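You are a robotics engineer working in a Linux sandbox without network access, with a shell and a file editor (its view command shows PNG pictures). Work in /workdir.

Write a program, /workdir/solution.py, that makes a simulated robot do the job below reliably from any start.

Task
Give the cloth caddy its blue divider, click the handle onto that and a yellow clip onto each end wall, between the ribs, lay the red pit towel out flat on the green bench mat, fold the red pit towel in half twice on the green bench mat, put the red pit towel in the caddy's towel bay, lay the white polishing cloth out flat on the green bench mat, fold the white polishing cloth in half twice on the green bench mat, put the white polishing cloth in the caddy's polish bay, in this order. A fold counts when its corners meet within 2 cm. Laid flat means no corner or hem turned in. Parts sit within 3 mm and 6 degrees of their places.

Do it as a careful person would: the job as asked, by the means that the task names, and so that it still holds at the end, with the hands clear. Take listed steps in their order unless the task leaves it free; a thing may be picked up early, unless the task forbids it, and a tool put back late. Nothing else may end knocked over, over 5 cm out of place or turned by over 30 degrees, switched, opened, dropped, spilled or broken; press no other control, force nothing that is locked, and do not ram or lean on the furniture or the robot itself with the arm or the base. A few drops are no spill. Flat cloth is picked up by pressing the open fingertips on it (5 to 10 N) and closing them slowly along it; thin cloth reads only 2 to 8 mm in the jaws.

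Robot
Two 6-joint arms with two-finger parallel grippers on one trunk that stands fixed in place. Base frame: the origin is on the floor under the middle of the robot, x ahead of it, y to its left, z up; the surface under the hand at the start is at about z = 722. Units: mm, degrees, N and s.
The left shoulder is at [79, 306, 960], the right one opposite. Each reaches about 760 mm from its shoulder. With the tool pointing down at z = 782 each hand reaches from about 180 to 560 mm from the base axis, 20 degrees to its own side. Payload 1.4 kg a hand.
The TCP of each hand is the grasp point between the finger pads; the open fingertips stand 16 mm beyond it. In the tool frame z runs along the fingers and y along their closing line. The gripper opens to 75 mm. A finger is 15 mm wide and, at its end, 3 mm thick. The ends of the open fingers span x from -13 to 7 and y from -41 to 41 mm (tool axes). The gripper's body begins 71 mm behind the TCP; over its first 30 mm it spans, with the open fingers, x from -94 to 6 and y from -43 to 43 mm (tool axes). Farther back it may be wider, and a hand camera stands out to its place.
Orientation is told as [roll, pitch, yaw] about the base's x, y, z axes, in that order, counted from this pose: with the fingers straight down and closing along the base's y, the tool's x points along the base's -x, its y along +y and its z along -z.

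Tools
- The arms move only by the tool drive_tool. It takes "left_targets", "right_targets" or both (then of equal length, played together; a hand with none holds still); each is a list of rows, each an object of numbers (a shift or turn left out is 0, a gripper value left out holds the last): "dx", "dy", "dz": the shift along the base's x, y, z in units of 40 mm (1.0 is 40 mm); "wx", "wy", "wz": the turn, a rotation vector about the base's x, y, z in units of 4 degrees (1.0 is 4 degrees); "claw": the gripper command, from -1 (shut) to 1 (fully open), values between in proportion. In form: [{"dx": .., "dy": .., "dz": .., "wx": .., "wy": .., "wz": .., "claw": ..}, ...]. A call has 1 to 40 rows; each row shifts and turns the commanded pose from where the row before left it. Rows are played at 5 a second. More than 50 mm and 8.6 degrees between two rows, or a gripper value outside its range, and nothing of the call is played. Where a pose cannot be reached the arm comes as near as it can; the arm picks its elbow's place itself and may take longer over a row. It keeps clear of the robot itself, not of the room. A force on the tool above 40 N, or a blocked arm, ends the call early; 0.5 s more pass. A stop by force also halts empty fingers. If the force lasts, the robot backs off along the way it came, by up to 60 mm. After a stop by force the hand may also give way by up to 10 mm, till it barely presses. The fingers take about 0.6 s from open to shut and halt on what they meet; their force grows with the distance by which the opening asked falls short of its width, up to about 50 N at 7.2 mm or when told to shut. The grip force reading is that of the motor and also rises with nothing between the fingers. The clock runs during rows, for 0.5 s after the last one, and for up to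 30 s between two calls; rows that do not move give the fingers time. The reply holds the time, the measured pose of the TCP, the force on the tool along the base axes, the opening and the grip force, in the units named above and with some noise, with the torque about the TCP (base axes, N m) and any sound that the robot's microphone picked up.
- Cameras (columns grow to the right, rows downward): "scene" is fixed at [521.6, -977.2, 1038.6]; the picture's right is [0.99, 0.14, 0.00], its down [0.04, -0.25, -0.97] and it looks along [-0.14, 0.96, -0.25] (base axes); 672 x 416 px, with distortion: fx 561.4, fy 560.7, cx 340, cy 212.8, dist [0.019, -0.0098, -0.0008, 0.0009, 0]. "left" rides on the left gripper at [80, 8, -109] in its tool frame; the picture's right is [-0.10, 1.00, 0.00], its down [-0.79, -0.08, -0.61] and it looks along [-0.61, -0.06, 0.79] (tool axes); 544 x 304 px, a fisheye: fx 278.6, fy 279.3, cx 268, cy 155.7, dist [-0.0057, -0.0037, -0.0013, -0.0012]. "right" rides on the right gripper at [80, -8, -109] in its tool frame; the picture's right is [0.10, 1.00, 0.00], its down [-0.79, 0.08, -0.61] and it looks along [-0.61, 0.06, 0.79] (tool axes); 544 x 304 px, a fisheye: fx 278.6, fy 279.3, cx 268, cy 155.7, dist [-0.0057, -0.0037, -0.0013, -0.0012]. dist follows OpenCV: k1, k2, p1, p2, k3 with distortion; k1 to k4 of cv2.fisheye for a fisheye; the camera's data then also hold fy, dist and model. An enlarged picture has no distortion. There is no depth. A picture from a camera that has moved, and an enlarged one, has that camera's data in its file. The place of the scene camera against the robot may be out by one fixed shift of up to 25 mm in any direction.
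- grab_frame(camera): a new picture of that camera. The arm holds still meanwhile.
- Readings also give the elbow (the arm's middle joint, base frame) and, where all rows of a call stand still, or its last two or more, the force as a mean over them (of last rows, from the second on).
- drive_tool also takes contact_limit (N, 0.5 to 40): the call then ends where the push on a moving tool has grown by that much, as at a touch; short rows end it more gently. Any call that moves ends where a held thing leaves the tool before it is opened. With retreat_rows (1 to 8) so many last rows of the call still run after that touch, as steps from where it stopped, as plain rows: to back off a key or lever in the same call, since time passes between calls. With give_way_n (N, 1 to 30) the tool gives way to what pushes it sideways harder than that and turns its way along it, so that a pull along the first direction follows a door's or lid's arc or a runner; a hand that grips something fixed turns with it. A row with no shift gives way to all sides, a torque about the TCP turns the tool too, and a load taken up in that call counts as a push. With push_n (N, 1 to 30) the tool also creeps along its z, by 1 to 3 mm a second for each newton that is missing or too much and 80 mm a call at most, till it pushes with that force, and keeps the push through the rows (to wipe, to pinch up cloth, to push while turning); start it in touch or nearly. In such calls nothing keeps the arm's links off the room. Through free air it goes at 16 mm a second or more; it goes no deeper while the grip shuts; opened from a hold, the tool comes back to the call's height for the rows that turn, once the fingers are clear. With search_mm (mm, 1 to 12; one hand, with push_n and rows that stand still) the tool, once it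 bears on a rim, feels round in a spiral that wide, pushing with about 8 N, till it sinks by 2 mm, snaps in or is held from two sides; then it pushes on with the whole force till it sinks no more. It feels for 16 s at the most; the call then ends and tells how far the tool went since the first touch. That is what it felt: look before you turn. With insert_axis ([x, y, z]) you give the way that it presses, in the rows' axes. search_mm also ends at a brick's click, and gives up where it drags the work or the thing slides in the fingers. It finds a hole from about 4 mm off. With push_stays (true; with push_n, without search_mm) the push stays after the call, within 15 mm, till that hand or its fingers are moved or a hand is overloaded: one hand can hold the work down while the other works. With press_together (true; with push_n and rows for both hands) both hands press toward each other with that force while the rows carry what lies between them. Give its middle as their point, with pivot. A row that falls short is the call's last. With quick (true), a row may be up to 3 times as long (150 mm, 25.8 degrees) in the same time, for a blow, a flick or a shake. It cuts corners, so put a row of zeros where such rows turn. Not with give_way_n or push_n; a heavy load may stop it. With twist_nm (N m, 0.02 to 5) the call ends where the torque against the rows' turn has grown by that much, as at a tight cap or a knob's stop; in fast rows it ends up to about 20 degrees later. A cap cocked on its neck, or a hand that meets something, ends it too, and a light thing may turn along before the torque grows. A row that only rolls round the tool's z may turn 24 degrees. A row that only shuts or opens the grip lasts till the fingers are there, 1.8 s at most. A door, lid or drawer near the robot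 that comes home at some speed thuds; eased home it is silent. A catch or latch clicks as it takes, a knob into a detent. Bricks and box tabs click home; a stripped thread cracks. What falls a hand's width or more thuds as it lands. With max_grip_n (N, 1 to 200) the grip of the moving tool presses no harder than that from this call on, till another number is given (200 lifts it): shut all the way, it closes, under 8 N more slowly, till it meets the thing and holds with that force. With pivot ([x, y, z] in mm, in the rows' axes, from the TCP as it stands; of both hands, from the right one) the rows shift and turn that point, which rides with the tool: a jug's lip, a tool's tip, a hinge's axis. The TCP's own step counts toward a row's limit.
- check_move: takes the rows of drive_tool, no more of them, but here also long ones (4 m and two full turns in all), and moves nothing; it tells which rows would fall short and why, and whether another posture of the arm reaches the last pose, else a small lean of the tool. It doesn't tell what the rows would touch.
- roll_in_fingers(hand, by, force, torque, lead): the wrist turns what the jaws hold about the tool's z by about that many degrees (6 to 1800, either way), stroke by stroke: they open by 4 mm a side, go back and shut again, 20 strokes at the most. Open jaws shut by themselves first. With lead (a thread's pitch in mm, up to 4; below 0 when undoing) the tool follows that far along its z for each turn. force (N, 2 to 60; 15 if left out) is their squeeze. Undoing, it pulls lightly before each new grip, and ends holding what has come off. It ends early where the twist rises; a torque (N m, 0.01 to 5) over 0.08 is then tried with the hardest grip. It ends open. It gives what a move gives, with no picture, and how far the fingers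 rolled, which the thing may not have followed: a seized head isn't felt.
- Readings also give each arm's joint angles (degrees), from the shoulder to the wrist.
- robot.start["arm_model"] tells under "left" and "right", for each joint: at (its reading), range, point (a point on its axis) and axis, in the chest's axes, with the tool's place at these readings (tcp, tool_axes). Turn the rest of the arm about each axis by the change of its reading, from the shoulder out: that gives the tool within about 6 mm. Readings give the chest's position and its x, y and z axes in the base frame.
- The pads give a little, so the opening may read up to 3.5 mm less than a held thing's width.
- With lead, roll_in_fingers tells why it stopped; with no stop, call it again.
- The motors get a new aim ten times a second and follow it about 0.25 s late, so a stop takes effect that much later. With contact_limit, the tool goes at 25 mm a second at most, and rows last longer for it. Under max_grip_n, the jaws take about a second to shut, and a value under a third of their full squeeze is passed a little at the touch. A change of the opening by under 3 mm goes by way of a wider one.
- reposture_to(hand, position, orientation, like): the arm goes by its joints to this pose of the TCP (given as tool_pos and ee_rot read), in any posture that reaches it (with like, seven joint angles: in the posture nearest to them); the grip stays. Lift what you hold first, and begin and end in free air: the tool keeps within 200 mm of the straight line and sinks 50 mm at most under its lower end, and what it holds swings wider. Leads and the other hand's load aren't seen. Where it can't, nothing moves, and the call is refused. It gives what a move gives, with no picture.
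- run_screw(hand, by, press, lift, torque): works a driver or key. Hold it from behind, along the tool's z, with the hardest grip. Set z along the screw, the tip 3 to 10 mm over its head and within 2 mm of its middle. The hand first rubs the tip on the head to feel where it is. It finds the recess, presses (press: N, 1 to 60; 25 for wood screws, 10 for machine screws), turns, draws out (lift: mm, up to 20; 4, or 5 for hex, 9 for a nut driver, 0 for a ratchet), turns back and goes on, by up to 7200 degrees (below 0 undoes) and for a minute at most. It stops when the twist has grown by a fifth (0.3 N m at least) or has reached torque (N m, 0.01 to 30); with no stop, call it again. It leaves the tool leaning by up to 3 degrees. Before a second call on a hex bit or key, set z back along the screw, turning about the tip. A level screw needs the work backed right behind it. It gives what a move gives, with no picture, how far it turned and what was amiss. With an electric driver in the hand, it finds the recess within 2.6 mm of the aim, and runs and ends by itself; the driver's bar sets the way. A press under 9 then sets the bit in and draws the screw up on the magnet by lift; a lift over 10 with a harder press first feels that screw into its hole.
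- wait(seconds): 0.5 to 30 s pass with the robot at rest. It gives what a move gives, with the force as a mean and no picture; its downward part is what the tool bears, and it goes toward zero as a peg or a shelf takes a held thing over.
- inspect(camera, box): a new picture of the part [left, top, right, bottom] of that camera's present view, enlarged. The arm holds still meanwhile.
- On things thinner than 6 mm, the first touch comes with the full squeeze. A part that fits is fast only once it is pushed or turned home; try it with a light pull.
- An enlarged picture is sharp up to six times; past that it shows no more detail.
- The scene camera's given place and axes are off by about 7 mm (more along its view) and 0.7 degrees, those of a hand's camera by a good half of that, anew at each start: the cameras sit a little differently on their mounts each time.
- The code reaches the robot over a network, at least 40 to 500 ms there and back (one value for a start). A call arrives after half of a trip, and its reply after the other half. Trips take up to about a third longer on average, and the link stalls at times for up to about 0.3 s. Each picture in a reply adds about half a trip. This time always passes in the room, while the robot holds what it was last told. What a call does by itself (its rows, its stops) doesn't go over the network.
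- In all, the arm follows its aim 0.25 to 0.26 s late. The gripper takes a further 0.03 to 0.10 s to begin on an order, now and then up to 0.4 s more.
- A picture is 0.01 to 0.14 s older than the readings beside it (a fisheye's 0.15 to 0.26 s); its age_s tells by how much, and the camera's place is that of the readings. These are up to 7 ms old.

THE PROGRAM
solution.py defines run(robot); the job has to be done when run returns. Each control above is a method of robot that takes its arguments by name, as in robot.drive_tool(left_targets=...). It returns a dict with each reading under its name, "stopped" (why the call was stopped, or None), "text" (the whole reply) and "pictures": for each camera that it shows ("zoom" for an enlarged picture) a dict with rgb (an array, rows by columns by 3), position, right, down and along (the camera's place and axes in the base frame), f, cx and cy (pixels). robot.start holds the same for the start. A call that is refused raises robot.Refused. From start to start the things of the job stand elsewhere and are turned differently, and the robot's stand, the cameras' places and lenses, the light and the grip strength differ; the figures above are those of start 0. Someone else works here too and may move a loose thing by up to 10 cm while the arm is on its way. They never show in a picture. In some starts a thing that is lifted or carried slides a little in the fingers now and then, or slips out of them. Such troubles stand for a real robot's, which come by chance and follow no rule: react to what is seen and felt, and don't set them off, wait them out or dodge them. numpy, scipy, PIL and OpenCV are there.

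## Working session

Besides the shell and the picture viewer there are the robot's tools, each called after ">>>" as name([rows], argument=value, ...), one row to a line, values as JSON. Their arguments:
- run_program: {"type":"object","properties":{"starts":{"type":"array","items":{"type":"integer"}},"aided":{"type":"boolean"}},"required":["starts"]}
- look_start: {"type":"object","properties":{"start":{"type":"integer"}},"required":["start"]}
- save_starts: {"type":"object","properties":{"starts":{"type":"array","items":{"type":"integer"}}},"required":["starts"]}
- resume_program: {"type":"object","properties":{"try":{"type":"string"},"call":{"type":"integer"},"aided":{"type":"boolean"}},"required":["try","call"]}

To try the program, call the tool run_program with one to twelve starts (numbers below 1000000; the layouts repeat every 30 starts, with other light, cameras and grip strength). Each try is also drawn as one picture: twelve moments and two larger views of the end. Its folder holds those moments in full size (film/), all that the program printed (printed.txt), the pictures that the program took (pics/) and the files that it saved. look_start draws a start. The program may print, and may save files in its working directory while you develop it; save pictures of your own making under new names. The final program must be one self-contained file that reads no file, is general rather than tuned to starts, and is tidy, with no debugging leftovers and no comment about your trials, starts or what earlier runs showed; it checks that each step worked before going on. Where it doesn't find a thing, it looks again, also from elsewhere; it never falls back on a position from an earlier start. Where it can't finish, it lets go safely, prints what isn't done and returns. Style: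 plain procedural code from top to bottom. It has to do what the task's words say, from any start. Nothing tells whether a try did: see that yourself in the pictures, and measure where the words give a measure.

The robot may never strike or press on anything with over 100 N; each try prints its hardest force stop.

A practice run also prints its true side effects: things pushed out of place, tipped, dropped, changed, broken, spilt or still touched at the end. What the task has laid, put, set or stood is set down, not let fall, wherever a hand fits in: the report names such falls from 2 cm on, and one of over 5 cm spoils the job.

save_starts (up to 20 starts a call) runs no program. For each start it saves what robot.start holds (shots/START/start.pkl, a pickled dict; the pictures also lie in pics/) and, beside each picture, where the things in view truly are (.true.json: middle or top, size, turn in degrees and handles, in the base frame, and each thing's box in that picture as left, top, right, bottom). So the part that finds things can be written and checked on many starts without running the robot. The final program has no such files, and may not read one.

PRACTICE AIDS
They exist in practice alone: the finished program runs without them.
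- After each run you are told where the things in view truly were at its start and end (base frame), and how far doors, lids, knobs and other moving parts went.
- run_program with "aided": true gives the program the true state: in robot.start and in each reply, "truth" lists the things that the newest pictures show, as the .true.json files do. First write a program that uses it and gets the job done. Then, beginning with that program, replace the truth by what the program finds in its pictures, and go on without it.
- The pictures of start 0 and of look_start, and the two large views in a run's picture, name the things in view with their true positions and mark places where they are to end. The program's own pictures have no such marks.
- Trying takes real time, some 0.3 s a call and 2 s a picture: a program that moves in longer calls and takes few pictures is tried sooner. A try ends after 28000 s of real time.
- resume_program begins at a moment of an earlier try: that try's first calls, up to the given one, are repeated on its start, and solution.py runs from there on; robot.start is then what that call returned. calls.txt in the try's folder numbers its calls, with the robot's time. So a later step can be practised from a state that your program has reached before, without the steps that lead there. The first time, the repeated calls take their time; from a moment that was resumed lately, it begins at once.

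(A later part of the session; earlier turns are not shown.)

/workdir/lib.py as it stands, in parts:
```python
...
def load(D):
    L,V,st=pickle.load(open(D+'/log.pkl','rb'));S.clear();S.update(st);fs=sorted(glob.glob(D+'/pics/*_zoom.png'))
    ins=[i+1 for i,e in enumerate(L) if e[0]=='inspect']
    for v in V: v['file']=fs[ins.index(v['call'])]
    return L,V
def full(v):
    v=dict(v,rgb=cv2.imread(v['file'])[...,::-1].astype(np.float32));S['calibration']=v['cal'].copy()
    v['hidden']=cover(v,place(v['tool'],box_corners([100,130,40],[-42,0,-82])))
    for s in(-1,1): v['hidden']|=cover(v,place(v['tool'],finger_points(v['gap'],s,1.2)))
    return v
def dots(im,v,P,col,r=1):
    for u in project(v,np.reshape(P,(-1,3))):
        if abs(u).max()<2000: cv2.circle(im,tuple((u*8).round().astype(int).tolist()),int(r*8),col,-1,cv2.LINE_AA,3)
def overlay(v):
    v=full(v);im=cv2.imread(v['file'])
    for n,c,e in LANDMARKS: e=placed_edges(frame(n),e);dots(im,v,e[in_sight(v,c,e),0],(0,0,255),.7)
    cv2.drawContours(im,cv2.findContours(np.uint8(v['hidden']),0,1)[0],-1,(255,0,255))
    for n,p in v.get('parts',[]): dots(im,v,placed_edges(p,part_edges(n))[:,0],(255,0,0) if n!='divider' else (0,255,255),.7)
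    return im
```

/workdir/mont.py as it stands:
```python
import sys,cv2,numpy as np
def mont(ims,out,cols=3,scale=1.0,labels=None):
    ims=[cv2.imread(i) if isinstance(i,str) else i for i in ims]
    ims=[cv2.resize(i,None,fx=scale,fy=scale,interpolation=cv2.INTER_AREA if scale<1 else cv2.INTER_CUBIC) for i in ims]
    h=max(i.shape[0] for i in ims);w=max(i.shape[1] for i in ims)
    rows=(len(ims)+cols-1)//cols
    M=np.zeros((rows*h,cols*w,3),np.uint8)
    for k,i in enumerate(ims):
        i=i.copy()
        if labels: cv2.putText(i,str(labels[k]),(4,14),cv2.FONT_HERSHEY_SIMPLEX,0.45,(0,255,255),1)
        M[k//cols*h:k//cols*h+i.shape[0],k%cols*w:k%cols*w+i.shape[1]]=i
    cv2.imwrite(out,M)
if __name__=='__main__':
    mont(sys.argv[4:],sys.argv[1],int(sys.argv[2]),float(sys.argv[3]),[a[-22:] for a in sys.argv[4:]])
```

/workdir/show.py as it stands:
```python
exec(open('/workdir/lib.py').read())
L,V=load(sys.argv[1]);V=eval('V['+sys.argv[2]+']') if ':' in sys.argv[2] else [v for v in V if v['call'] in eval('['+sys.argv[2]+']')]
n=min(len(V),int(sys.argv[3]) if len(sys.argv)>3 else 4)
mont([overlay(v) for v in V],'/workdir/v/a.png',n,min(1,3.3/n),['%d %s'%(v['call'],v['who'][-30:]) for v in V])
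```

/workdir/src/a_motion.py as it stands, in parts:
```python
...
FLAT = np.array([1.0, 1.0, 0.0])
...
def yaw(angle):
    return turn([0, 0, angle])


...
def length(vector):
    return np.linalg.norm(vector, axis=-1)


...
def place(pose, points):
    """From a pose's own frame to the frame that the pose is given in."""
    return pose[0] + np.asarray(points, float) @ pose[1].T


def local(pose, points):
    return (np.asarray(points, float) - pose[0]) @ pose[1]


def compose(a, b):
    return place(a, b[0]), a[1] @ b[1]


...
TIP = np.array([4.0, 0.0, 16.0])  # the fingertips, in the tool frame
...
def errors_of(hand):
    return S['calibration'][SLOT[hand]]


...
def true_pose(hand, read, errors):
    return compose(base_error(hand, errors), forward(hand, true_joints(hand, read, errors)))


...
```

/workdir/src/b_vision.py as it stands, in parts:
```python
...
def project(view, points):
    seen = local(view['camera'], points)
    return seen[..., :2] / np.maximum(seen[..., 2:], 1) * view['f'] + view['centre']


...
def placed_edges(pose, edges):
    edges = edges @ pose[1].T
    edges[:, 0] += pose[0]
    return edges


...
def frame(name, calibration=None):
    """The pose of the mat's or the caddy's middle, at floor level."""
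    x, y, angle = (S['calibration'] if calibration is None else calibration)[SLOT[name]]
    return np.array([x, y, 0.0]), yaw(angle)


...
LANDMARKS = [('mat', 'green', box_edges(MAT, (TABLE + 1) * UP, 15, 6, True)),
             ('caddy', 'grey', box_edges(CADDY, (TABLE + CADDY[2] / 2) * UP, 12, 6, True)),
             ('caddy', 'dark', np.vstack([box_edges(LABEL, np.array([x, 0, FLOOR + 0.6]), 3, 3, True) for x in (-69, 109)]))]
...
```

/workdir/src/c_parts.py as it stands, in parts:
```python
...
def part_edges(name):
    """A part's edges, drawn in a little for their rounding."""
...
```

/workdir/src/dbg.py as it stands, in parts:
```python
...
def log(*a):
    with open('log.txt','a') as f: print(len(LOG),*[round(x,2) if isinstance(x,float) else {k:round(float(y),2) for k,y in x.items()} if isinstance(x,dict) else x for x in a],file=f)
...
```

View /workdir/v/a.png

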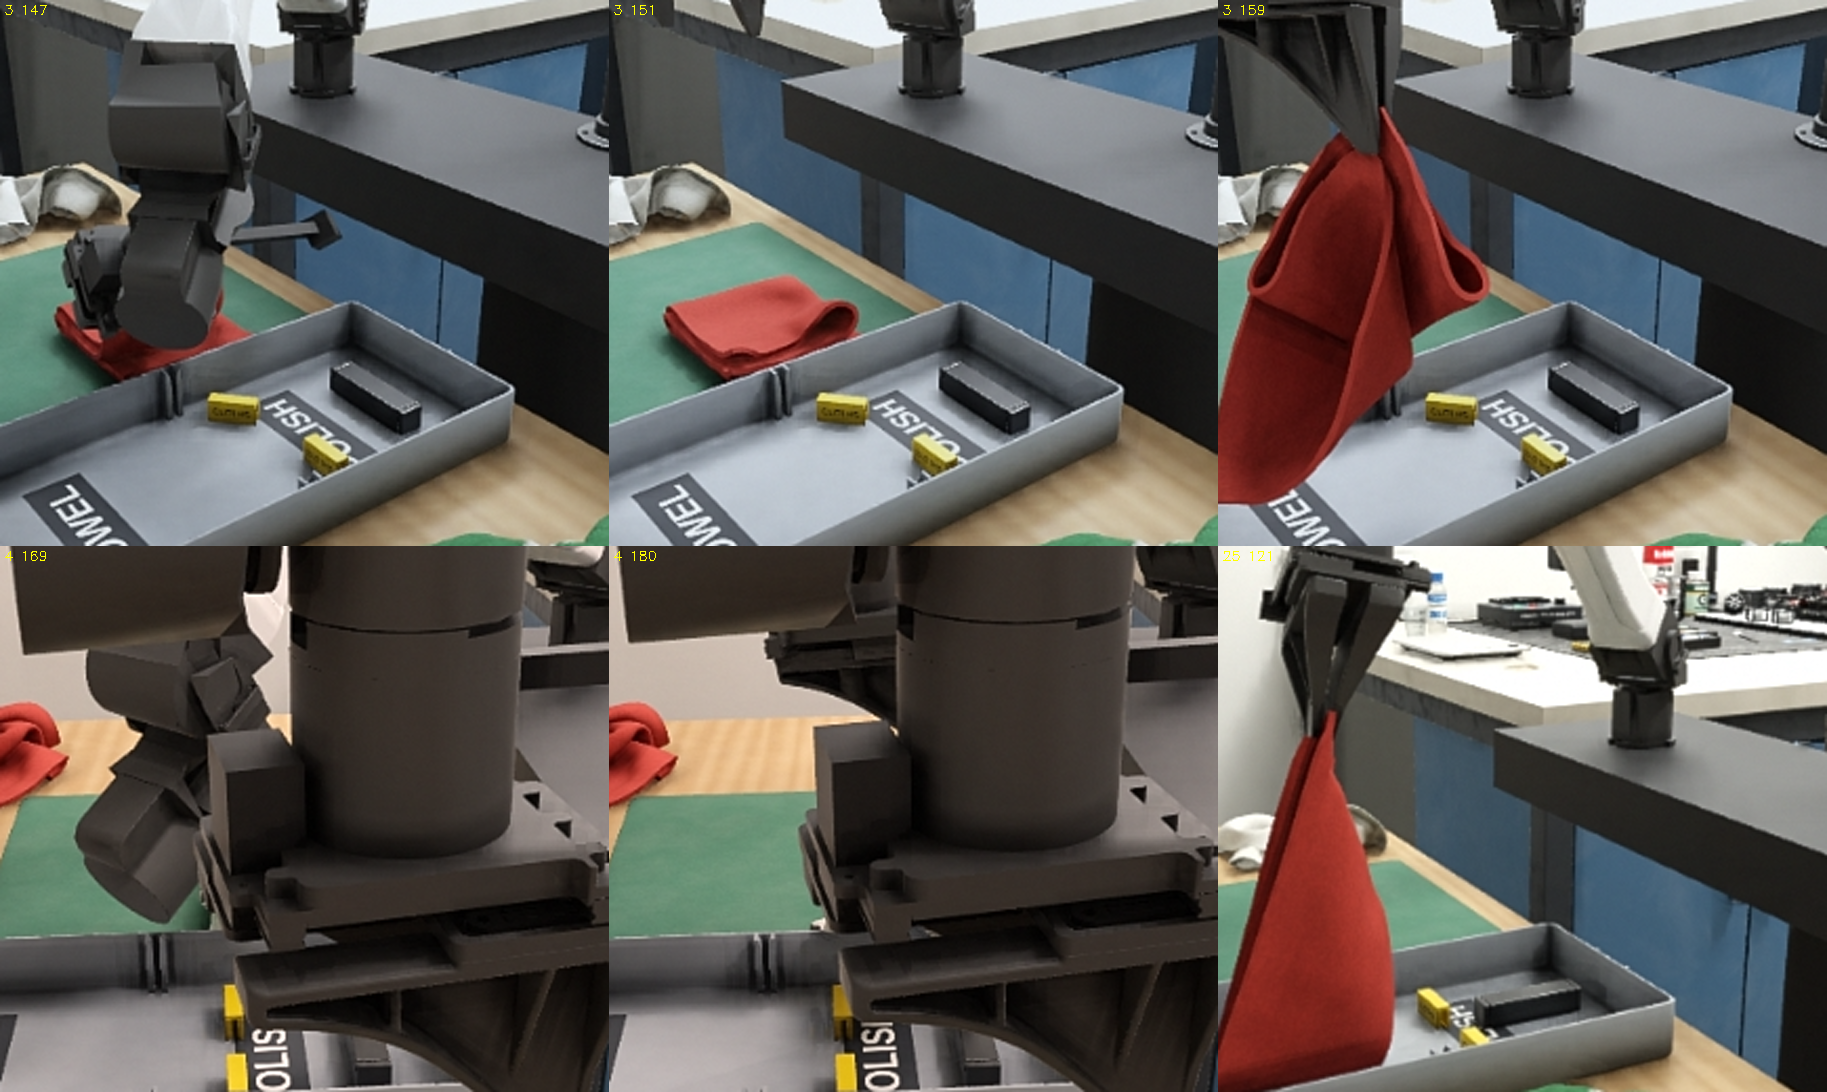

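```bash
cd /workdir; ls -d runs/009* runs/010*; grep -n "def second_fold" -A48 src_009/d_cloth.py | cut -c1-200; cat src/e6.py | tail -18 | cut -c1-220
```

```text
runs/009_start10
runs/009_start17
runs/009_start18
runs/009_start2
runs/009_start24
runs/009_start25
runs/009_start29
runs/009_start3
runs/009_start4
runs/009_start5
runs/009_start51
runs/009_start6
runs/010_start0
runs/010_start1
runs/010_start2
runs/010_start3
runs/010_start4
runs/010_start5
479:def second_fold(cloth, shape):
480-    corners, _ = four_sides(shape)
481-    way = unit(corners[0] + corners[1] - corners[2] - corners[3])
482-    line = np.cross(way, UP)
483-    if V['fold2'] == 'drape':
484-        pinches = line_pinches('right', corners.mean(0) - V.get('bias', 0) * line, line, V['gap'] + 15, 0)[:1]
485-        fold_by_ridge(cloth, pinches, np.eye(3), on_mat(-20, 50), way)
486-    else:
487-        pinches = line_pinches('right', (corners[2] + corners[3]) / 2 + way * (V['gap'] / 2 - 6), line, V['gap'], 0)[:1]
488-        fold_by_hem(cloth, [dict(pinches[0], inward=way)], corners.mean(0), way)
489-    return way
490-
491-
492-def stow(cloth, shape, way):
493-    """Pinches the folded cloth by its last fold, which faces along a way, and lays it into its bay."""
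494-    corners, _ = four_sides(shape)
495-    middles = (corners + np.roll(corners, -1, 0)) / 2
496-    index = np.argmax(middles @ way)
497-    way = unit(middles[index] - middles[index - 2])
498-    drop, bay = length(middles[index] - middles[index - 2]) - 28, place(frame('caddy'), [BAY[cloth['bay']], 0, FLOOR + 22])
499-    options = []
500-    for hand in SIDE:
501-        body = hand_points(hand, 36)
502-        for pinch in line_pinches(hand, middles[index] - V.get('stow', 20) * way, np.cross(way, UP), 56, 12)[:6]:
503-            for onward in frame('caddy')[1][:, :2].T:
504-                for sign in (-1, 1):
505-                    rotation = yaw(bearing(sign * onward) - bearing(way)) @ upright(pinch['pose'][1])
506-                    end = bay + sign * onward * (drop - 28) / 2
507-                    pose = leaning(hand, end, rotation)
508-                    off = turn_vector(pose[1] @ rotation.T)
509-                    cost = pinch['cost'] + awkwardness(hand, pose, body, obstacles()) / 3 + abs(off[2]) / 3 + abs(off @ onward) / 6 + length(off) / 20
510-                    options.append((cost, pinch, end, rotation, sign * onward))
511-    cost, pinch, end, rotation, onward = min(options, key=lambda option: option[0])
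512-    hand = pinch['hand']
513-    note('stow', hand, cost, onward)
514-    change_to(hand)
515-    if not pinch_up([dict(pinch, inward=-0.5 * way)]):
516-        return
517-    carry_cloth({hand: (corners.mean(0) + (drop + 10) * UP, pinch['pose'][1])}, 20)
518-    carry_cloth({hand: (corners.mean(0) + (drop + 105) * UP, pinch['pose'][1])})
519-    carry_cloth({hand: (at_height(bay - onward * 45, MAT_TOP + drop + 105), rotation)}, 28)
520-    pause(hand, 3)
521-    play()
522-    note_cloth(cloth, 'over bay')
523-    carry_cloth({hand: (at_height(bay - onward * 52, FLOOR + drop + 4), rotation)}, 16)
524-    carry_cloth({hand: (at_height(bay - onward * 12, FLOOR + drop - 18), rotation)}, 14)
525-    carry_cloth({hand: (end, turn(rolled_over(hand, end, rotation, onward, 40)) @ rotation)}, 14)
526-    drop_cloth([hand], 34)
527-
            q=inverse(hand,(p-R@TIP,R))
            if (q>JOINT_LOW+3).all() and (q<JOINT_HIGH-3).all(): return q
    t0=time.time()
    for n in range(3000):
        if time.time()-t0>170: break
        a={'left':rnd('left',[250,150,724],[450,330,1000]),'right':rnd('right',[150,-420,724],[620,-100,1100])}
        b={'left':rnd('left',[170,-280,724],[620,-20,1100]),'right':a['right']}
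        k=n%6
        if k in(3,4): a={'left':rnd('left',[230,-170,724],[620,130,1100]),'right':rnd('right',[250,-560,724],[450,-440,1000])};b={'left':a['left'],'right':rnd('right',[170,-330,724],[620,60,1100])}
        if k==5: a['right']=rnd('right',[150,-650,824],[300,-550,1000]);b={'left':rnd('left',[100,-250,724],[330,0,1100]),'right':a['right']}
        rows={}
        for h in SIDE:
            P=[reading(h)]+[forward(h,a[h]+(b[h]-a[h])*s) for s in np.r_[0,.15,np.linspace(.3,1,38)]]
            rows[h+'_targets']=[dict(zip(('dx','dy','dz','wx','wy','wz'),np.r_[(q[0]-p[0])/40,turn_vector(q[1]@p[1].T)/4].tolist())) for p,q in zip(P,P[1:])]
        try: t=r.check_move(**rows)['text']
        except r.Refused as e: t='REFUSED '+str(e)
        out.append((a,b,t))
    pickle.dump(out,open('coll.pkl','wb'));log(len(out))
```

```bash
cd /workdir; for s in 2 3 18 25 4 5 6 24; do echo "## $s"; grep -v "locate\|SHAPE\|tips" runs/009_start$s/log.txt | sed -n '/===== fold2/,$p' | sed 's/, /,/g' | cut -c1-135 | head -12; done 2>/dev/null | head -60; grep "gap" src_009/e5.py | cut -c1-170
```

```text
## 2
## 3
## 18
## 25
## 4
## 5
## 6
## 24
PLAN={2:(RED,dict(oracle=1)),3:(RED,dict(oracle=1,gap=32,fold='across',fold2='hem',square=0)),25:(RED,dict(oracle=1,iron=1,roll=0,bias=15)),18:(RED,dict(first='tip',fold=
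      6:(WHITE,dict(oracle=1)),4:(WHITE,dict(oracle=1,gap=32,fold2='hem',first='tip')),24:(WHITE,dict(oracle=1,first='tip',iron=5,bias=15,stow=34,square=-1)),5:(WHITE,dic
```

```bash
cd /workdir; python3 - <<'E'
import pickle
for s in (2,3,18,25,4,5,6,24):
    L=pickle.load(open(f'runs/009_start{s}/log.pkl','rb'))[0]
    n=[i for i,e in enumerate(L) if 'second_fold' in e[4]]
    if n:
        print('##',s)
        k=0
        for l in open(f'runs/009_start{s}/log.txt'):
            w=l.split()
            if w and w[0].isdigit() and int(w[0])>=n[0] and not any(x in l for x in('locate','SHAPE','TEXT','END')) and k<8: print(l.strip().replace(', ',',')[:130]);k+=1
E
grep "^V = " src_009/d_cloth.py
```

```text
## 3
109 fold1 open 0.5 top 744.0 own [[-123,138,6],[-143,-110,4],[-126,-105,19],[-107,149,16]] d [248,23,254,21,243,261]
111 shut right open 3.1 tilt 0 off [-10.9  -8.0   8.4] F [-2.9,-2.6,22.9]
112 lifted right open 3.0
119   true open 0.32 top 766.0 own [[-121,136,6],[-35,-25,3],[-85,155,13],[-106,141,16]] d [182,187,25,18,41,181]
120 fold2 open 0.32 top 766.0 own [[-121,136,6],[-35,-25,3],[-85,155,13],[-106,141,16]] d [182,187,25,18,41,181]
120 stow left inf [-1.0  0.0 -0.0]
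123 shut left open 56.6 tilt 10 off [-40.5 244.5 169.0] F [-0.9,0.1,-0.2]
124 lifted left open 0.3
## 6
104 fold1 open 0.51 top 737.0 own [[20,-133,1],[43,120,1],[39,129,1],[41,-115,13]] d [254,9,244,30,262,235]
106 shut right open 54.9 tilt 0 off [-67.6 -95.9 145.3] F [-1.3,-1.4,-1.3]
107 lifted right open 0.0
108 shut right open 2.7 tilt 0 off [8.2 7.4 5.2] F [2.0,-0.4,13.4]
109 lifted right open 2.5
111 draped open 0.23 top 880.0 own [[10,-128,1],[38,118,1],[39,3,36],[39,-4,35]] d [247,120,7,131,138,126]
116   true open 0.24 top 792.0 own [[10,-125,1],[55,38,13],[33,-57,9],[22,-74,16]] d [169,97,21,54,72,116]
117 fold2 open 0.24 top 792.0 own [[10,-125,1],[55,38,13],[33,-57,9],[22,-74,16]] d [169,97,21,54,72,116]
## 24
106 fold1 open 0.5 top 756.0 own [[37,140,4],[73,130,1],[73,-104,1],[46,-100,1]] d [37,234,27,240,246,231]
108 shut right open 54.7 tilt 0 off [-24.0 -89.7 143.3] F [-7.2,-4.6,0.3]
109 lifted right open 0.2
110 shut right open 21.8 tilt 0 off [-19.7 -87.2 148.0] F [-5.9,-2.9,-2.8]
111 lifted right open 0.0
118   true open 0.5 top 756.0 own [[37,139,4],[73,129,1],[73,-105,1],[46,-101,1]] d [37,234,27,240,246,231]
119 fold2 open 0.5 top 756.0 own [[37,139,4],[73,129,1],[73,-105,1],[46,-101,1]] d [37,234,27,240,246,231]
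119 stow right 1.14 [-1.0  0.0 -0.0]
V = dict(gap=40, force=9, fold='drape', fold2='drape', roll=50, iron=3, first='hem', square=3)
```

```bash
cd /workdir; sed -n '118,126p' runs/011_start3/calls.txt | cut -c1-80; sed -n '74,78p;84,87p' runs/011_start6/calls.txt | cut -c1-80; for s in 10 29; do echo "## $s"; grep -v "locate\|fingertips" runs/011_start$s/log.txt | sed 's/, /,/g' | cut -c1-130 > /tmp/l$s; done; sed -n '/===== divider/,$p' /tmp/l29 | head -40; grep -c . /tmp/l10
```

```text
118 302.8 s grab_frame
119 305.6 s drive_tool
120 308.7 s drive_tool
121 308.9 s inspect
122 309.2 s grab_frame
123 311.6 s drive_tool
124 311.8 s inspect
125 317.5 s drive_tool
126 321.0 s drive_tool
74 199.2 s drive_tool
75 199.3 s inspect
76 201.2 s drive_tool
77 201.4 s inspect
78 207.8 s drive_tool
84 231.0 s drive_tool
85 235.7 s drive_tool
86 235.9 s inspect
87 238.4 s drive_tool
## 10
## 29
37 ===== divider 0 71.5
40 spot divider 0.57
40 fit divider 1.0 err [ 0.5 -0.2  0.0] 0.1 tilt 0 0.0
40 carry right divider cost 1.4 w 70.0 tilt 48.0 [ 0.0  3.9 14.4] [510.0  47.0 757.0]
43 fit divider 1.0 err [ 0.7 -0.2 -0.1] 0.12 tilt 0 0.06
44 line [-2.3  1.7]
45 line [-0.6  0.5]
46 fit divider 0.99 err [ 0.7 -0.2 -0.1] 0.11 tilt 0 0.1
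46 line [-0.7 -0.3]
46 before grip divider felt [ 2.6  0.6 32.1] true [-0.7  0.2  0.1] 0.0 0
47 at grip [ 1.5 -0.4  6.7] [1.6,-0.1,1.8]
47 closed 75.3
51 spot divider 0.57
51 fit divider 1.0 err [ 0.4 -0.0  0.0] 0.06 tilt 0 0.0
51 carry right divider cost 1.45 w 70.0 tilt 48.0 [ 0.0  3.9 14.4] [510.8  47.0 757.0]
54 fit divider 1.0 err [ 0.7  0.0 -0.2] 0.11 tilt 0 0.05
55 line [-2.9  2.5]
56 line [-0.3  0.8]
57 fit divider 0.99 err [ 0.8  0.3 -0.3] 0.07 tilt 0 0.08
57 line [-0.5  1.1]
57 before grip divider felt [ 2.9  2.1 33.4] true [-0.8 -0.3  0.3] 0.0 0
58 at grip [0.7 0.3 6.0] [1.2,0.3,2.1]
58 closed 75.3
62 spot divider 0.57
62 fit divider 1.0 err [ 0.2 -0.3  0.0] -0.03 tilt 0 0.0
62 carry right divider cost 1.5 w 70.0 tilt 51.0 [ 0.0  4.3 14.6] [511.0  47.0 757.0]
65 fit divider 0.99 err [ 0.3 -0.4 -0.1] 0.01 tilt 0 0.07
66 line [-1.4  1.6]
67 line [-1.2  0.4]
68 line [-0.8 -0.1]
69 fit divider 1.0 err [ 0.3 -0.5 -0.1] -0.06 tilt 0 0.09
69 line [-0.9 -0.7]
69 before grip divider felt [ 2.0 -0.1 29.9] true [-0.3  0.5  0.1] 0.0 0
70 at grip [ 0.2 -0.9  5.3] [1.3,-0.4,1.7]
70 closed 75.3
74 spot divider 0.57
74 fit divider 1.0 err [0.1 0.3 0.0] 0.06 tilt 0 0.0
74 carry right divider cost 1.48 w 70.0 tilt 48.0 [ 0.0  3.9 14.4] [511.1  46.9 757.0]
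77 fit divider 1.0 err [ 0.5  0.4 -0.1] 0.06 tilt 0 0.08
78 line [-2.5  2.9]
245
```

```bash
cd /workdir; sed -n '/===== divider/,$p' /tmp/l10 | grep -v " line \|spot" | sed -n '1,75p' | cut -c1-105; echo; grep -v "locate\|fingertips\| line \|spot\|fit " runs/011_start17/log.txt | sed -n '/===== divider/,$p'| sed 's/, /,/g' | cut -c1-105
```

```text
34 ===== divider 0 54.9
37 fit divider 1.0 err [ 0.2  0.4 -0.1] 0.07 tilt 0 0.0
37 carry right divider cost 0.0 w 70.0 tilt 36.0 [ 0.0  2.3 13.8] [460.7  42.8 757.0]
40 fit divider 1.0 err [ 0.4  0.3 -0.1] 0.14 tilt 0 0.05
43 fit divider 1.0 err [ 0.5  0.3 -0.1] 0.12 tilt 0 0.04
46 fit divider 1.0 err [ 0.2 -0.1  0.1] 0.08 tilt 0 0.07
49 fit divider 1.0 err [0.3 0.1 0.0] 0.09 tilt 0 0.07
49 before grip divider felt [ 1.3  1.0 26.1] true [-0.3 -0.1 -0.0] 0.0 0
50 at grip [ 0.9 -0.4  3.2] [0.7,-0.1,1.9]
51 closed 68.9
54 fit divider 0.83 err [ 0.2 -3.0  1.2] -0.29 tilt 1 0.56
70 above divider felt [ 0.4  1.3 44.0] true [ 0.4  2.1 44.0] 0.0 1
71 dipped divider felt [-1.1 -1.2 37.8] true [-0.6  0.1 38.0] -1.0 1
72 lower 0.0 [ 0.2 -0.8 30.8] [-0.3,1.2,2.1]
73 lower 0.0 [ 0.7 -1.1 23.1] [-0.8,0.3,2.3]
74 lower 0.0 [ 0.7 -0.3 15.1] [0.1,0.2,2.2]
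75 lower 0.0 [ 0.9 -0.6  9.8] [0.4,-0.4,2.6]
76 lower 0.0 [ 1.1 -0.8  3.7] [-0.4,-0.4,2.3]
77 lower 0.0 [ 1.0 -0.4  3.3] [0.5,0.0,2.4]
78 lower 5 [ 0.7 -0.6 -0.0] [-1.7,-2.6,7.0]
78 pushed divider felt [ 1.0 -0.8  0.1] true [0.4 1.1 1.0] 0.0 1
79 released divider felt 0 true [ 0.4 -0.9  0.0] 0.0 0
84 fit divider 0.76 err [0.6 0.6 0.8] 0.36 tilt 0 1.08
84 fit divider 0.76 err [0.5 0.6 0.8] 0.34 tilt 0 1.03
84 ===== handle 0 112.9
89 fit clip 0.78 err [-0.0 -0.1  0.5] -0.59 tilt 0 0.0
89 fit clip 0.75 err [ 1.2 -0.1 -0.1] -0.93 tilt 0 0.0
89 fit handle 0.91 err [ 0.3 -0.2 -0.5] -0.84 tilt 0 0.0
89 carry left handle cost 0.86 w 20.0 tilt 8.0 [-1.9  0.0 -4.3] [460.9  43.3 788.0]
92 fit handle 0.75 err [-0.5 -0.2 -0.5] -0.23 tilt 0 0.02
94 fit handle 0.87 err [-0.4 -0.1 -0.5] -0.16 tilt 0 0.03
96 fit handle 0.85 err [-0.5 -0.1 -0.5] -0.11 tilt 0 0.03
96 before grip handle felt [ 3.4 -5.9 22.9] true [0.5 0.1 0.5] 0.0 0
97 at grip [-1.3  0.9  0.3] [0.6,-0.2,2.2]
98 closed 18.6
101 fit handle 0.72 err [ 1.5 -1.2 -0.2] -0.47 tilt 6 4.52
117 above handle felt [ 0.0  0.2 11.7] true [-2.3  4.8 12.0] 0.0 3
118 dipped handle felt [-1.6  0.1 10.9] true [-3.3  4.8 11.0] 0.0 3
119 lower 0.0 [-0.8  0.4 10.8] [1.7,-0.2,7.6]
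124 above handle felt [ 1.6  0.2 13.7] true [ 1.7  1.8 13.0] 0.0 2
125 dipped handle felt [0.7 0.9 9.7] true [ 0.7  2.8 10.0] 0.0 1
126 lower 0.0 [ 1.3 -0.1  8.7] [0.0,-0.7,4.2]
132 above handle felt [-0.7 -1.2 12.1] true [-1.3  1.8 12.0] 0.0 2
133 dipped handle felt [-0.5 -1.8  9.8] true [-1.3  1.8  9.0] 0.0 2
134 lower 0.0 [ 2.5 -1.8  3.1] [-0.7,0.5,1.9]
135 lower 0.0 [ 2.2 -1.7  1.3] [3.9,-2.3,4.1]
136 TEXT assemble>mount>insert>lower ['heard: snap']
136 lower 7 [ 0.8 -2.0  0.3] [0.5,-2.0,9.1]
136 pushed handle felt [ 1.0 -1.9  0.3] true [-1.3 -0.2  0.0] 0.0 1
137 released handle felt 0 true [-0.3 -0.2  0.0] 0.0 0
137 ===== clip -1 171.8
142 fit clip 0.86 err [-0.3  0.2  0.5] -0.37 tilt 0 0.0
142 fit clip 0.85 err [ 0.7 -0.1  0.0] 0.39 tilt 0 0.0
142 carry left clip cost 2.4 w 11.0 tilt 24.0 [ 0.5  0.0 -4.5] [283.5  44.0 761.0]
145 fit clip 0.85 err [-0.2 -0.3  0.5] 0.58 tilt 0 0.0
147 fit clip 0.69 err [-0.1  0.0  0.5] 0.22 tilt 0 0.01
147 before grip clip felt [ 4.2 -3.4 25.2] true [ 0.1 -0.0 -0.5] 85.0 0
148 at grip [-0.2  0.6  0.9] [-0.2,-0.4,2.5]
149 closed 10.7
152 fit clip 0.5 err [-3.7 -0.7  1.1] 0.19 tilt 1 1.32
161 above clip felt [ 2.3 -3.6 20.0] true [ 0.5  0.6 19.0] 0.0 1
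162 dipped clip felt [-1.0 -0.3 14.8] true [-2.5  2.6 14.0] 0.0 1
163 lower 0.0 [-1.0 -0.6 14.8] [-1.3,2.0,11.7]
166 fit clip 0.55 err [-1.6 -1.1 -0.2] -0.24 tilt 1 0.43
172 above clip felt [ 0.8 -2.2 18.3] true [ 0.5  0.6 18.0] 1.0 1
173 dipped clip felt [ 0.6 -0.6 14.5] true [ 0.5  2.6 14.0] 1.0 1
174 lower 0.0 [ 0.8 -1.1 14.4] [-2.5,3.0,11.4]
177 fit clip 0.6 err [-1.3 -0.8 -0.3] -0.58 tilt 0 0.37
182 above clip felt [ 0.3 -2.4 19.1] true [ 0.5 -0.4 18.0] 1.0 1
183 dipped clip felt [-1.9  0.0 14.0] true [-1.5  2.6 14.0] 1.0 1
184 lower 0.0 [ 0.8  0.1 11.6] [-1.3,2.0,9.4]
187 fit clip 0.6 err [-2.0 -0.2  0.1] -1.44 tilt 1 0.18
191 above clip felt [ 3.4 -1.5 19.9] true [ 3.5  2.6 18.0] 1.0 0
192 dipped clip felt [ 2.9  1.3 15.0] true [ 2.5  3.6 14.0] 1.0 0
193 lower 0.0 [ 1.1 -0.3 14.8] [-2.6,2.8,10.3]

34 ===== divider 0 59.5
37 carry right divider cost 1.06 w 70.0 tilt 45.0 [ 0.0  3.5 14.2] [510.9  91.8 757.0]
52 before grip divider felt [ 2.1  1.6 29.2] true [-1.0  2.6  0.2] 0.0 0
53 at grip [-6.2 -4.0  0.9] [1.2,0.2,2.5]
54 closed 69.0
67 above divider felt [ 1.4  2.4 49.7] true [ 0.5  2.3 50.0] 0.0 1
68 dipped divider felt [ 0.5 -0.2 36.7] true [-0.5 -0.7 37.0] 0.0 0
69 lower 0.0 [ 0.7  0.7 29.8] [1.2,1.6,2.1]
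70 lower 0.0 [ 0.8  0.6 25.5] [-0.1,0.6,2.2]
71 lower 0.0 [ 0.6  0.7 21.0] [0.0,1.4,2.7]
72 lower 0.0 [ 0.5  0.4 17.8] [0.9,0.5,3.0]
73 lower 0.0 [ 0.8  0.5 14.1] [-0.6,2.0,2.8]
74 lower 0.0 [ 1.1  0.2 10.7] [-0.2,0.1,1.1]
75 lower 0.0 [1.0 0.5 7.2] [-0.3,0.8,2.6]
76 lower 0.0 [1.1 0.3 5.6] [0.2,1.3,2.9]
77 lower 5 [ 0.5  0.9 -1.3] [2.1,4.0,8.1]
77 pushed divider felt [ 0.8  0.8 -1.2] true [ 0.5 -0.7  0.0] 0.0 1
78 released divider felt 0 true [ 0.5 -0.7  0.0] 0.0 0
83 ===== handle 0 124.8
88 carry left handle cost 0.8 w 20.0 tilt 8.0 [-1.9  0.0 -4.3] [511.5  91.8 788.0]
95 before grip handle felt [ 3.8 -4.4 22.3] true [0.1 0.2 0.4] 0.0 0
96 at grip [-0.3 -2.2  0.4] [-0.3,0.3,2.0]
97 closed 18.8
105 above handle felt [ 1.6 -1.1 16.1] true [ 2.9 -1.5 17.0] -1.0 2
106 dipped handle felt [-0.1 -1.2 10.2] true [ 1.9 -1.5 11.0] -1.0 2
107 lower 0.0 [-0.2 -1.2  9.9] [-2.5,1.4,5.1]
115 above handle felt [-0.8 -0.8 10.8] true [ 0.9 -1.5 11.0] 0.0 2
116 dipped handle felt [ 0.4 -1.8 10.5] true [ 1.9 -2.5 11.0] 0.0 2
117 lower 0.0 [-1.3 -1.1  1.7] [-0.4,-0.7,2.1]
118 lower 0.0 [-1.1 -1.0  1.0] [-0.2,-0.4,2.2]
119 TEXT assemble>mount>insert>lower ['heard: snap']
119 lower 7 [-2.2 -1.3 -2.2] [-0.8,-1.4,9.5]
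119 pushed handle felt [-2.4 -1.4 -2.2] true [-0.1 -1.5  0.0] 0.0 1
120 released handle felt 0 true [-1.1 -1.5  0.0] 0.0 0
120 ===== clip -1 177.9
125 carry left clip cost 0.0 w 11.0 tilt -0.0 [-3.0  0.0 -4.0] [333.7  92.4 761.0]
131 before grip clip felt [ 6.4 -2.5 22.8] true [ 0.3 -0.3 -0.1] -14.0 0
132 at grip [-0.4  0.1  0.8] [0.1,0.7,3.2]
133 closed 10.3
140 above clip felt [ 1.3 -2.8 19.3] true [ 4.0 -3.1 19.0] -1.0 1
141 dipped clip felt [ 0.4 -1.2 13.2] true [ 3.0 -2.1 14.0] -2.0 1
142 lower 0.0 [ 1.2 -0.1 12.8] [-1.4,0.8,9.8]
149 above clip felt [ 1.2 -1.4 19.1] true [ 3.0 -4.1 19.0] 0.0 1
150 dipped clip felt [-2.3  1.4  8.1] true [-1.0 -1.1  8.0] 0.0 1
151 lower 0.0 [-1.1  1.2  0.9] [-0.9,0.8,5.7]
152 TEXT assemble>mount>insert>lower ['heard: snap']
152 lower 7 [-1.6  0.8 -0.9] [0.2,-2.4,12.7]
152 pushed clip felt [-1.8  0.7 -1.0] true [-0.0 -1.1  0.0] 0.0 1
153 released clip felt 0 true [-0.0 -1.1  0.0] 0.0 0
153 ===== clip 1 224.7
158 carry left clip cost 2.07 w 11.0 tilt 16.0 [-0.7  0.0 -4.5] [396.2 -56.7 733.0]
158 carry left clip cost 10.36 w 36.0 tilt 50.0 [ 0.0 11.3 -2.4] [688.6  92.6 761.0]
165 before grip clip felt [ 3.5 -1.2 22.9] true [-0.0 -0.4 -0.1] 29.0 0
166 at grip [-0.3  0.9 -0.2] [-0.5,1.0,1.1]
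167 closed 10.4
186 carry left clip cost 10.42 w 36.0 tilt 50.0 [ 0.0 11.3 -2.4] [688.5  91.4 761.0]
191 before grip clip felt [ 1.8 -4.0 22.9] true [ 1.1 -1.7 -0.0] 8.0 0
192 at grip [-0.6  0.8 -0.5] [-1.1,4.4,1.6]
193 closed 35.1
203 above clip felt [-0.3 -0.9 14.4] true [ 0.2 -1.3 15.0] 0.0 6
204 dipped clip felt [ 0.7 -0.0 14.6] true [ 1.2 -0.3 16.0] 0.0 6
205 lower 0.0 [-0.4  0.6  5.9] [-1.7,-0.1,1.3]
206 lower 0.0 [-0.5 -0.5  1.6] [-2.9,1.4,2.7]
207 lower 0.0 [-0.5 -0.6  1.4] [-1.7,1.2,2.3]
208 lower 7 [-1.2 -1.4 -3.5] [-0.1,0.4,8.9]
208 pushed clip felt [-1.2 -1.4 -3.5] true [ 0.2 -0.3  1.0] 0.0 6
209 TEXT assemble>mount>insert>lower ['stopped in row 4 (left hand): the arm was blocked (hand on somethi
209 lower 13 [-1.3 -1.2 -2.1] [-0.6,2.6,3.7]
209 pushed clip felt [-1.3 -1.2 -2.1] true [ 0.2 -0.3  1.0] 0.0 6
210 released clip felt 0 true [ 0.2 -0.3  1.0] 0.0 0
224 TEXT assemble>mount>made_fast>press_home ['stopped in row 7 (left hand): the arm was blocked (hand on
224 press [ 3.7 -1.7  0.1] [-3.1,0.1,1.0]
225 pressed clip felt 0 true [-0.5 -0.0  1.0] 0.0 0
238 TEXT assemble>mount>made_fast>press_home ['heard: snap','stopped in row 7 (left hand): the arm was bl
238 press [ 4.4 -1.3 -2.3] [-4.1,1.5,-0.1]
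239 pressed clip felt 0 true [-0.5  0.0  0.0] 0.0 0
239 END sim 372.6 real 551.44 cpu 14.01
```

```bash
cd /workdir; grep "dipped clip" /tmp/l10 | tail -7 | cut -c1-80; awk '$1>=166 && $1<=173' runs/011_start10/log.txt | cut -c1-120; python3 show.py runs/011_start10 166:173 3 2>/dev/null; python3 - <<'E'
exec(open('/workdir/lib.py').read())
L,V=load('runs/011_start10');V=[v for v in V if v['call'] in(166,172,117)]
mont([overlay(v) for v in V],'/workdir/v/a.png',3,1.2,['%d %s'%(v['call'],v['who'][-30:]) for v in V])
E
```

```text
203 dipped clip felt [ 2.0 -1.0 14.6] true [ 2.5  2.6 14.0] 2.0 1
217 dipped clip felt [-1.2  1.2 13.7] true [-0.5  2.6 12.0] 2.0 1
227 dipped clip felt [ 3.0 -4.4 15.5] true [ 2.5 -1.4 14.0] 2.0 0
239 dipped clip felt [-1.8 -3.4 15.8] true [-1.5 -2.4 14.0] 3.0 1
256 dipped clip felt [ 4.8 -0.3 16.4] true [ 6.5  0.6 14.0] 2.0 2
268 dipped clip felt [ 1.1 -3.6 15.6] true [ 1.5 -3.4 13.0] 4.0 1
279 dipped clip felt [ 3.1 -0.3 17.1] true [ 3.5 -1.4 14.0] 3.0 4
166 fit clip 0.55 err [-1.6 -1.1 -0.2] -0.24 tilt 1 0.43
167 locate {'caddy': 0.96, 'mat': 1.0} [-0.0 -0.0 -0.0 -0.3 -0.1  0.0]
168 line [-2.4  1.6]
169 line [-1.7  0.9]
170 line [-0.9 -1.1]
171 line [-0.3 -0.6]
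172 locate {'caddy': 0.97, 'mat': 1.0} [ 0.0  0.0 -0.0  0.2 -0.2 -0.0]
172 line [-0.2 -1.1]
172 above clip felt [ 0.8 -2.2 18.3] true [ 0.5  0.6 18.0] 1.0 1
173 dipped clip felt [ 0.6 -0.6 14.5] true [ 0.5  2.6 14.0] 1.0 1
```

View /workdir/v/a.png

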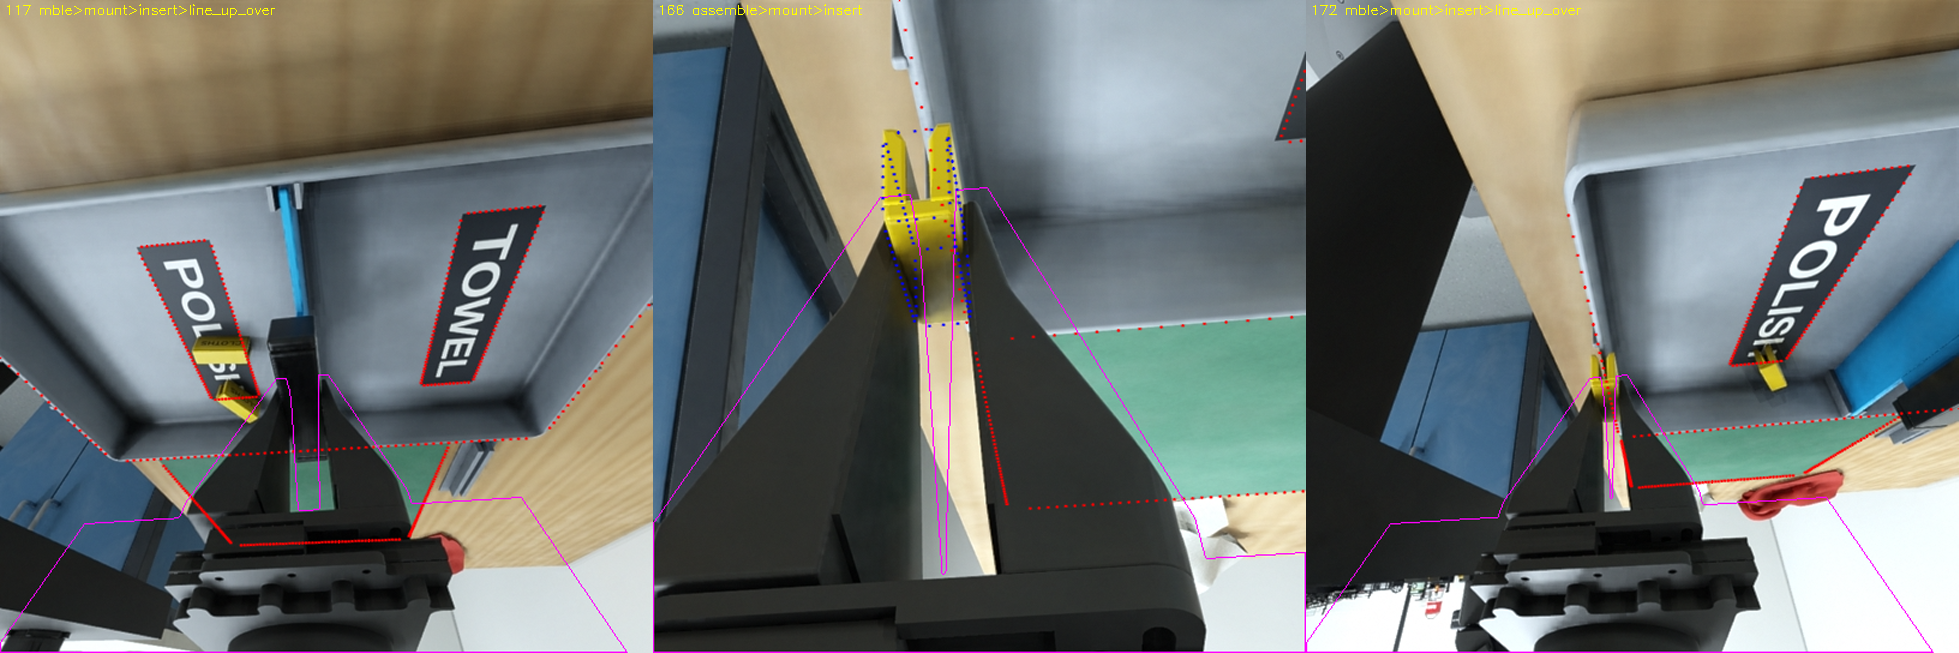

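```bash
cd /workdir; cat > t35.py <<'E'
exec(open('/workdir/lib.py').read())
ims=[];names=[]
for D,cs in (('011_start10',(117,124,161,182,191)),('011_start17',(105,140,149,203))):
    L,V=load('runs/'+D)
    for v in V:
        if v['call'] in cs:
            w=full(v);T=L[v['call']-1][2]['truth'];c=[t for t in T if t['name']=='cloth caddy'][0];C=(np.array(c['centre'])*FLAT,yaw(c['yaw']+90))
            tip=place(v['tool'],TIP);ts=[t for t in T if t['name'] in('yellow label clip','carrying handle')]
            t=min(ts,key=lambda t:length(place(frame('caddy'),local(C,t['centre']))-tip));n='clip' if 'clip' in t['name'] else 'handle'
            P=compose(frame('caddy'),(local(C,t['centre']),yaw(t['yaw']-c['yaw']-90)))
            im=cv2.resize(cv2.imread(v['file']),None,fx=4,fy=4,interpolation=cv2.INTER_CUBIC);z=dict(w,f=w['f']*4,centre=w['centre']*4+1.5)
            dots(im,z,placed_edges(P,part_edges(n))[:,0],(255,0,0),1.2)
            for nn,cc,e in LANDMARKS: e=placed_edges(frame(nn),e);dots(im,z,e[:,0],(0,0,255),1.5)
            u=project(z,P[0]).astype(int);ims.append(im[u[1]-260:u[1]+240,u[0]-105:u[0]+105]);names.append(D[-2:]+':'+str(v['call']))
            print(names[-1],n,'in tool',local(v['tool'],P[0]),'cam',errors_of('left')[6:12],'view corr',local(v['tool'],true_pose('left',v['read'],errors_of('left'))[0]))
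mont(ims,'/workdir/v/a.png',9,1,names)
E
python3 t35.py
```

```text
10:117 handle in tool [-0.7 -1.5 10.7] cam [ 1.1  4.8 -2.9 -0.0 -0.0  0.1] view corr [ 1.0 -1.4  0.2]
10:124 handle in tool [-2.4  0.1 11.5] cam [ 1.1  4.8 -2.9 -0.0 -0.0  0.1] view corr [0.5 0.1 0.3]
10:161 clip in tool [ 4.4 -1.1 10.8] cam [ 1.3  4.7 -3.2 -0.1 -0.0 -0.0] view corr [ 0.3 -4.2  1.3]
10:182 clip in tool [ 3.2  0.3 11.6] cam [ 1.2  4.7 -3.2 -0.1 -0.0 -0.0] view corr [-0.5 -2.1  1.1]
10:191 clip in tool [ 4.5 -0.3 11.4] cam [ 1.2  4.7 -3.2 -0.1 -0.0 -0.0] view corr [ 1.2 -1.8  1.1]
17:105 handle in tool [ 4.7 -0.3 10.2] cam [-8.8 -0.2  5.0 -0.2 -0.3  0.0] view corr [-3.8 -2.2  1.0]
17:140 clip in tool [ 3.5  0.4 11.0] cam [-8.7 -0.1  4.9 -0.2 -0.3  0.0] view corr [-0.9 -1.1  0.1]
17:149 clip in tool [ 2.8  0.0 10.4] cam [-8.7 -0.1  4.9 -0.2 -0.3  0.0] view corr [-0.8 -1.1  0.5]
17:203 clip in tool [11.1 -0.9  4.8] cam [-8.4 -0.2  4.6 -0.2 -0.3  0.1] view corr [-0.6 -2.8 -1.0]
```

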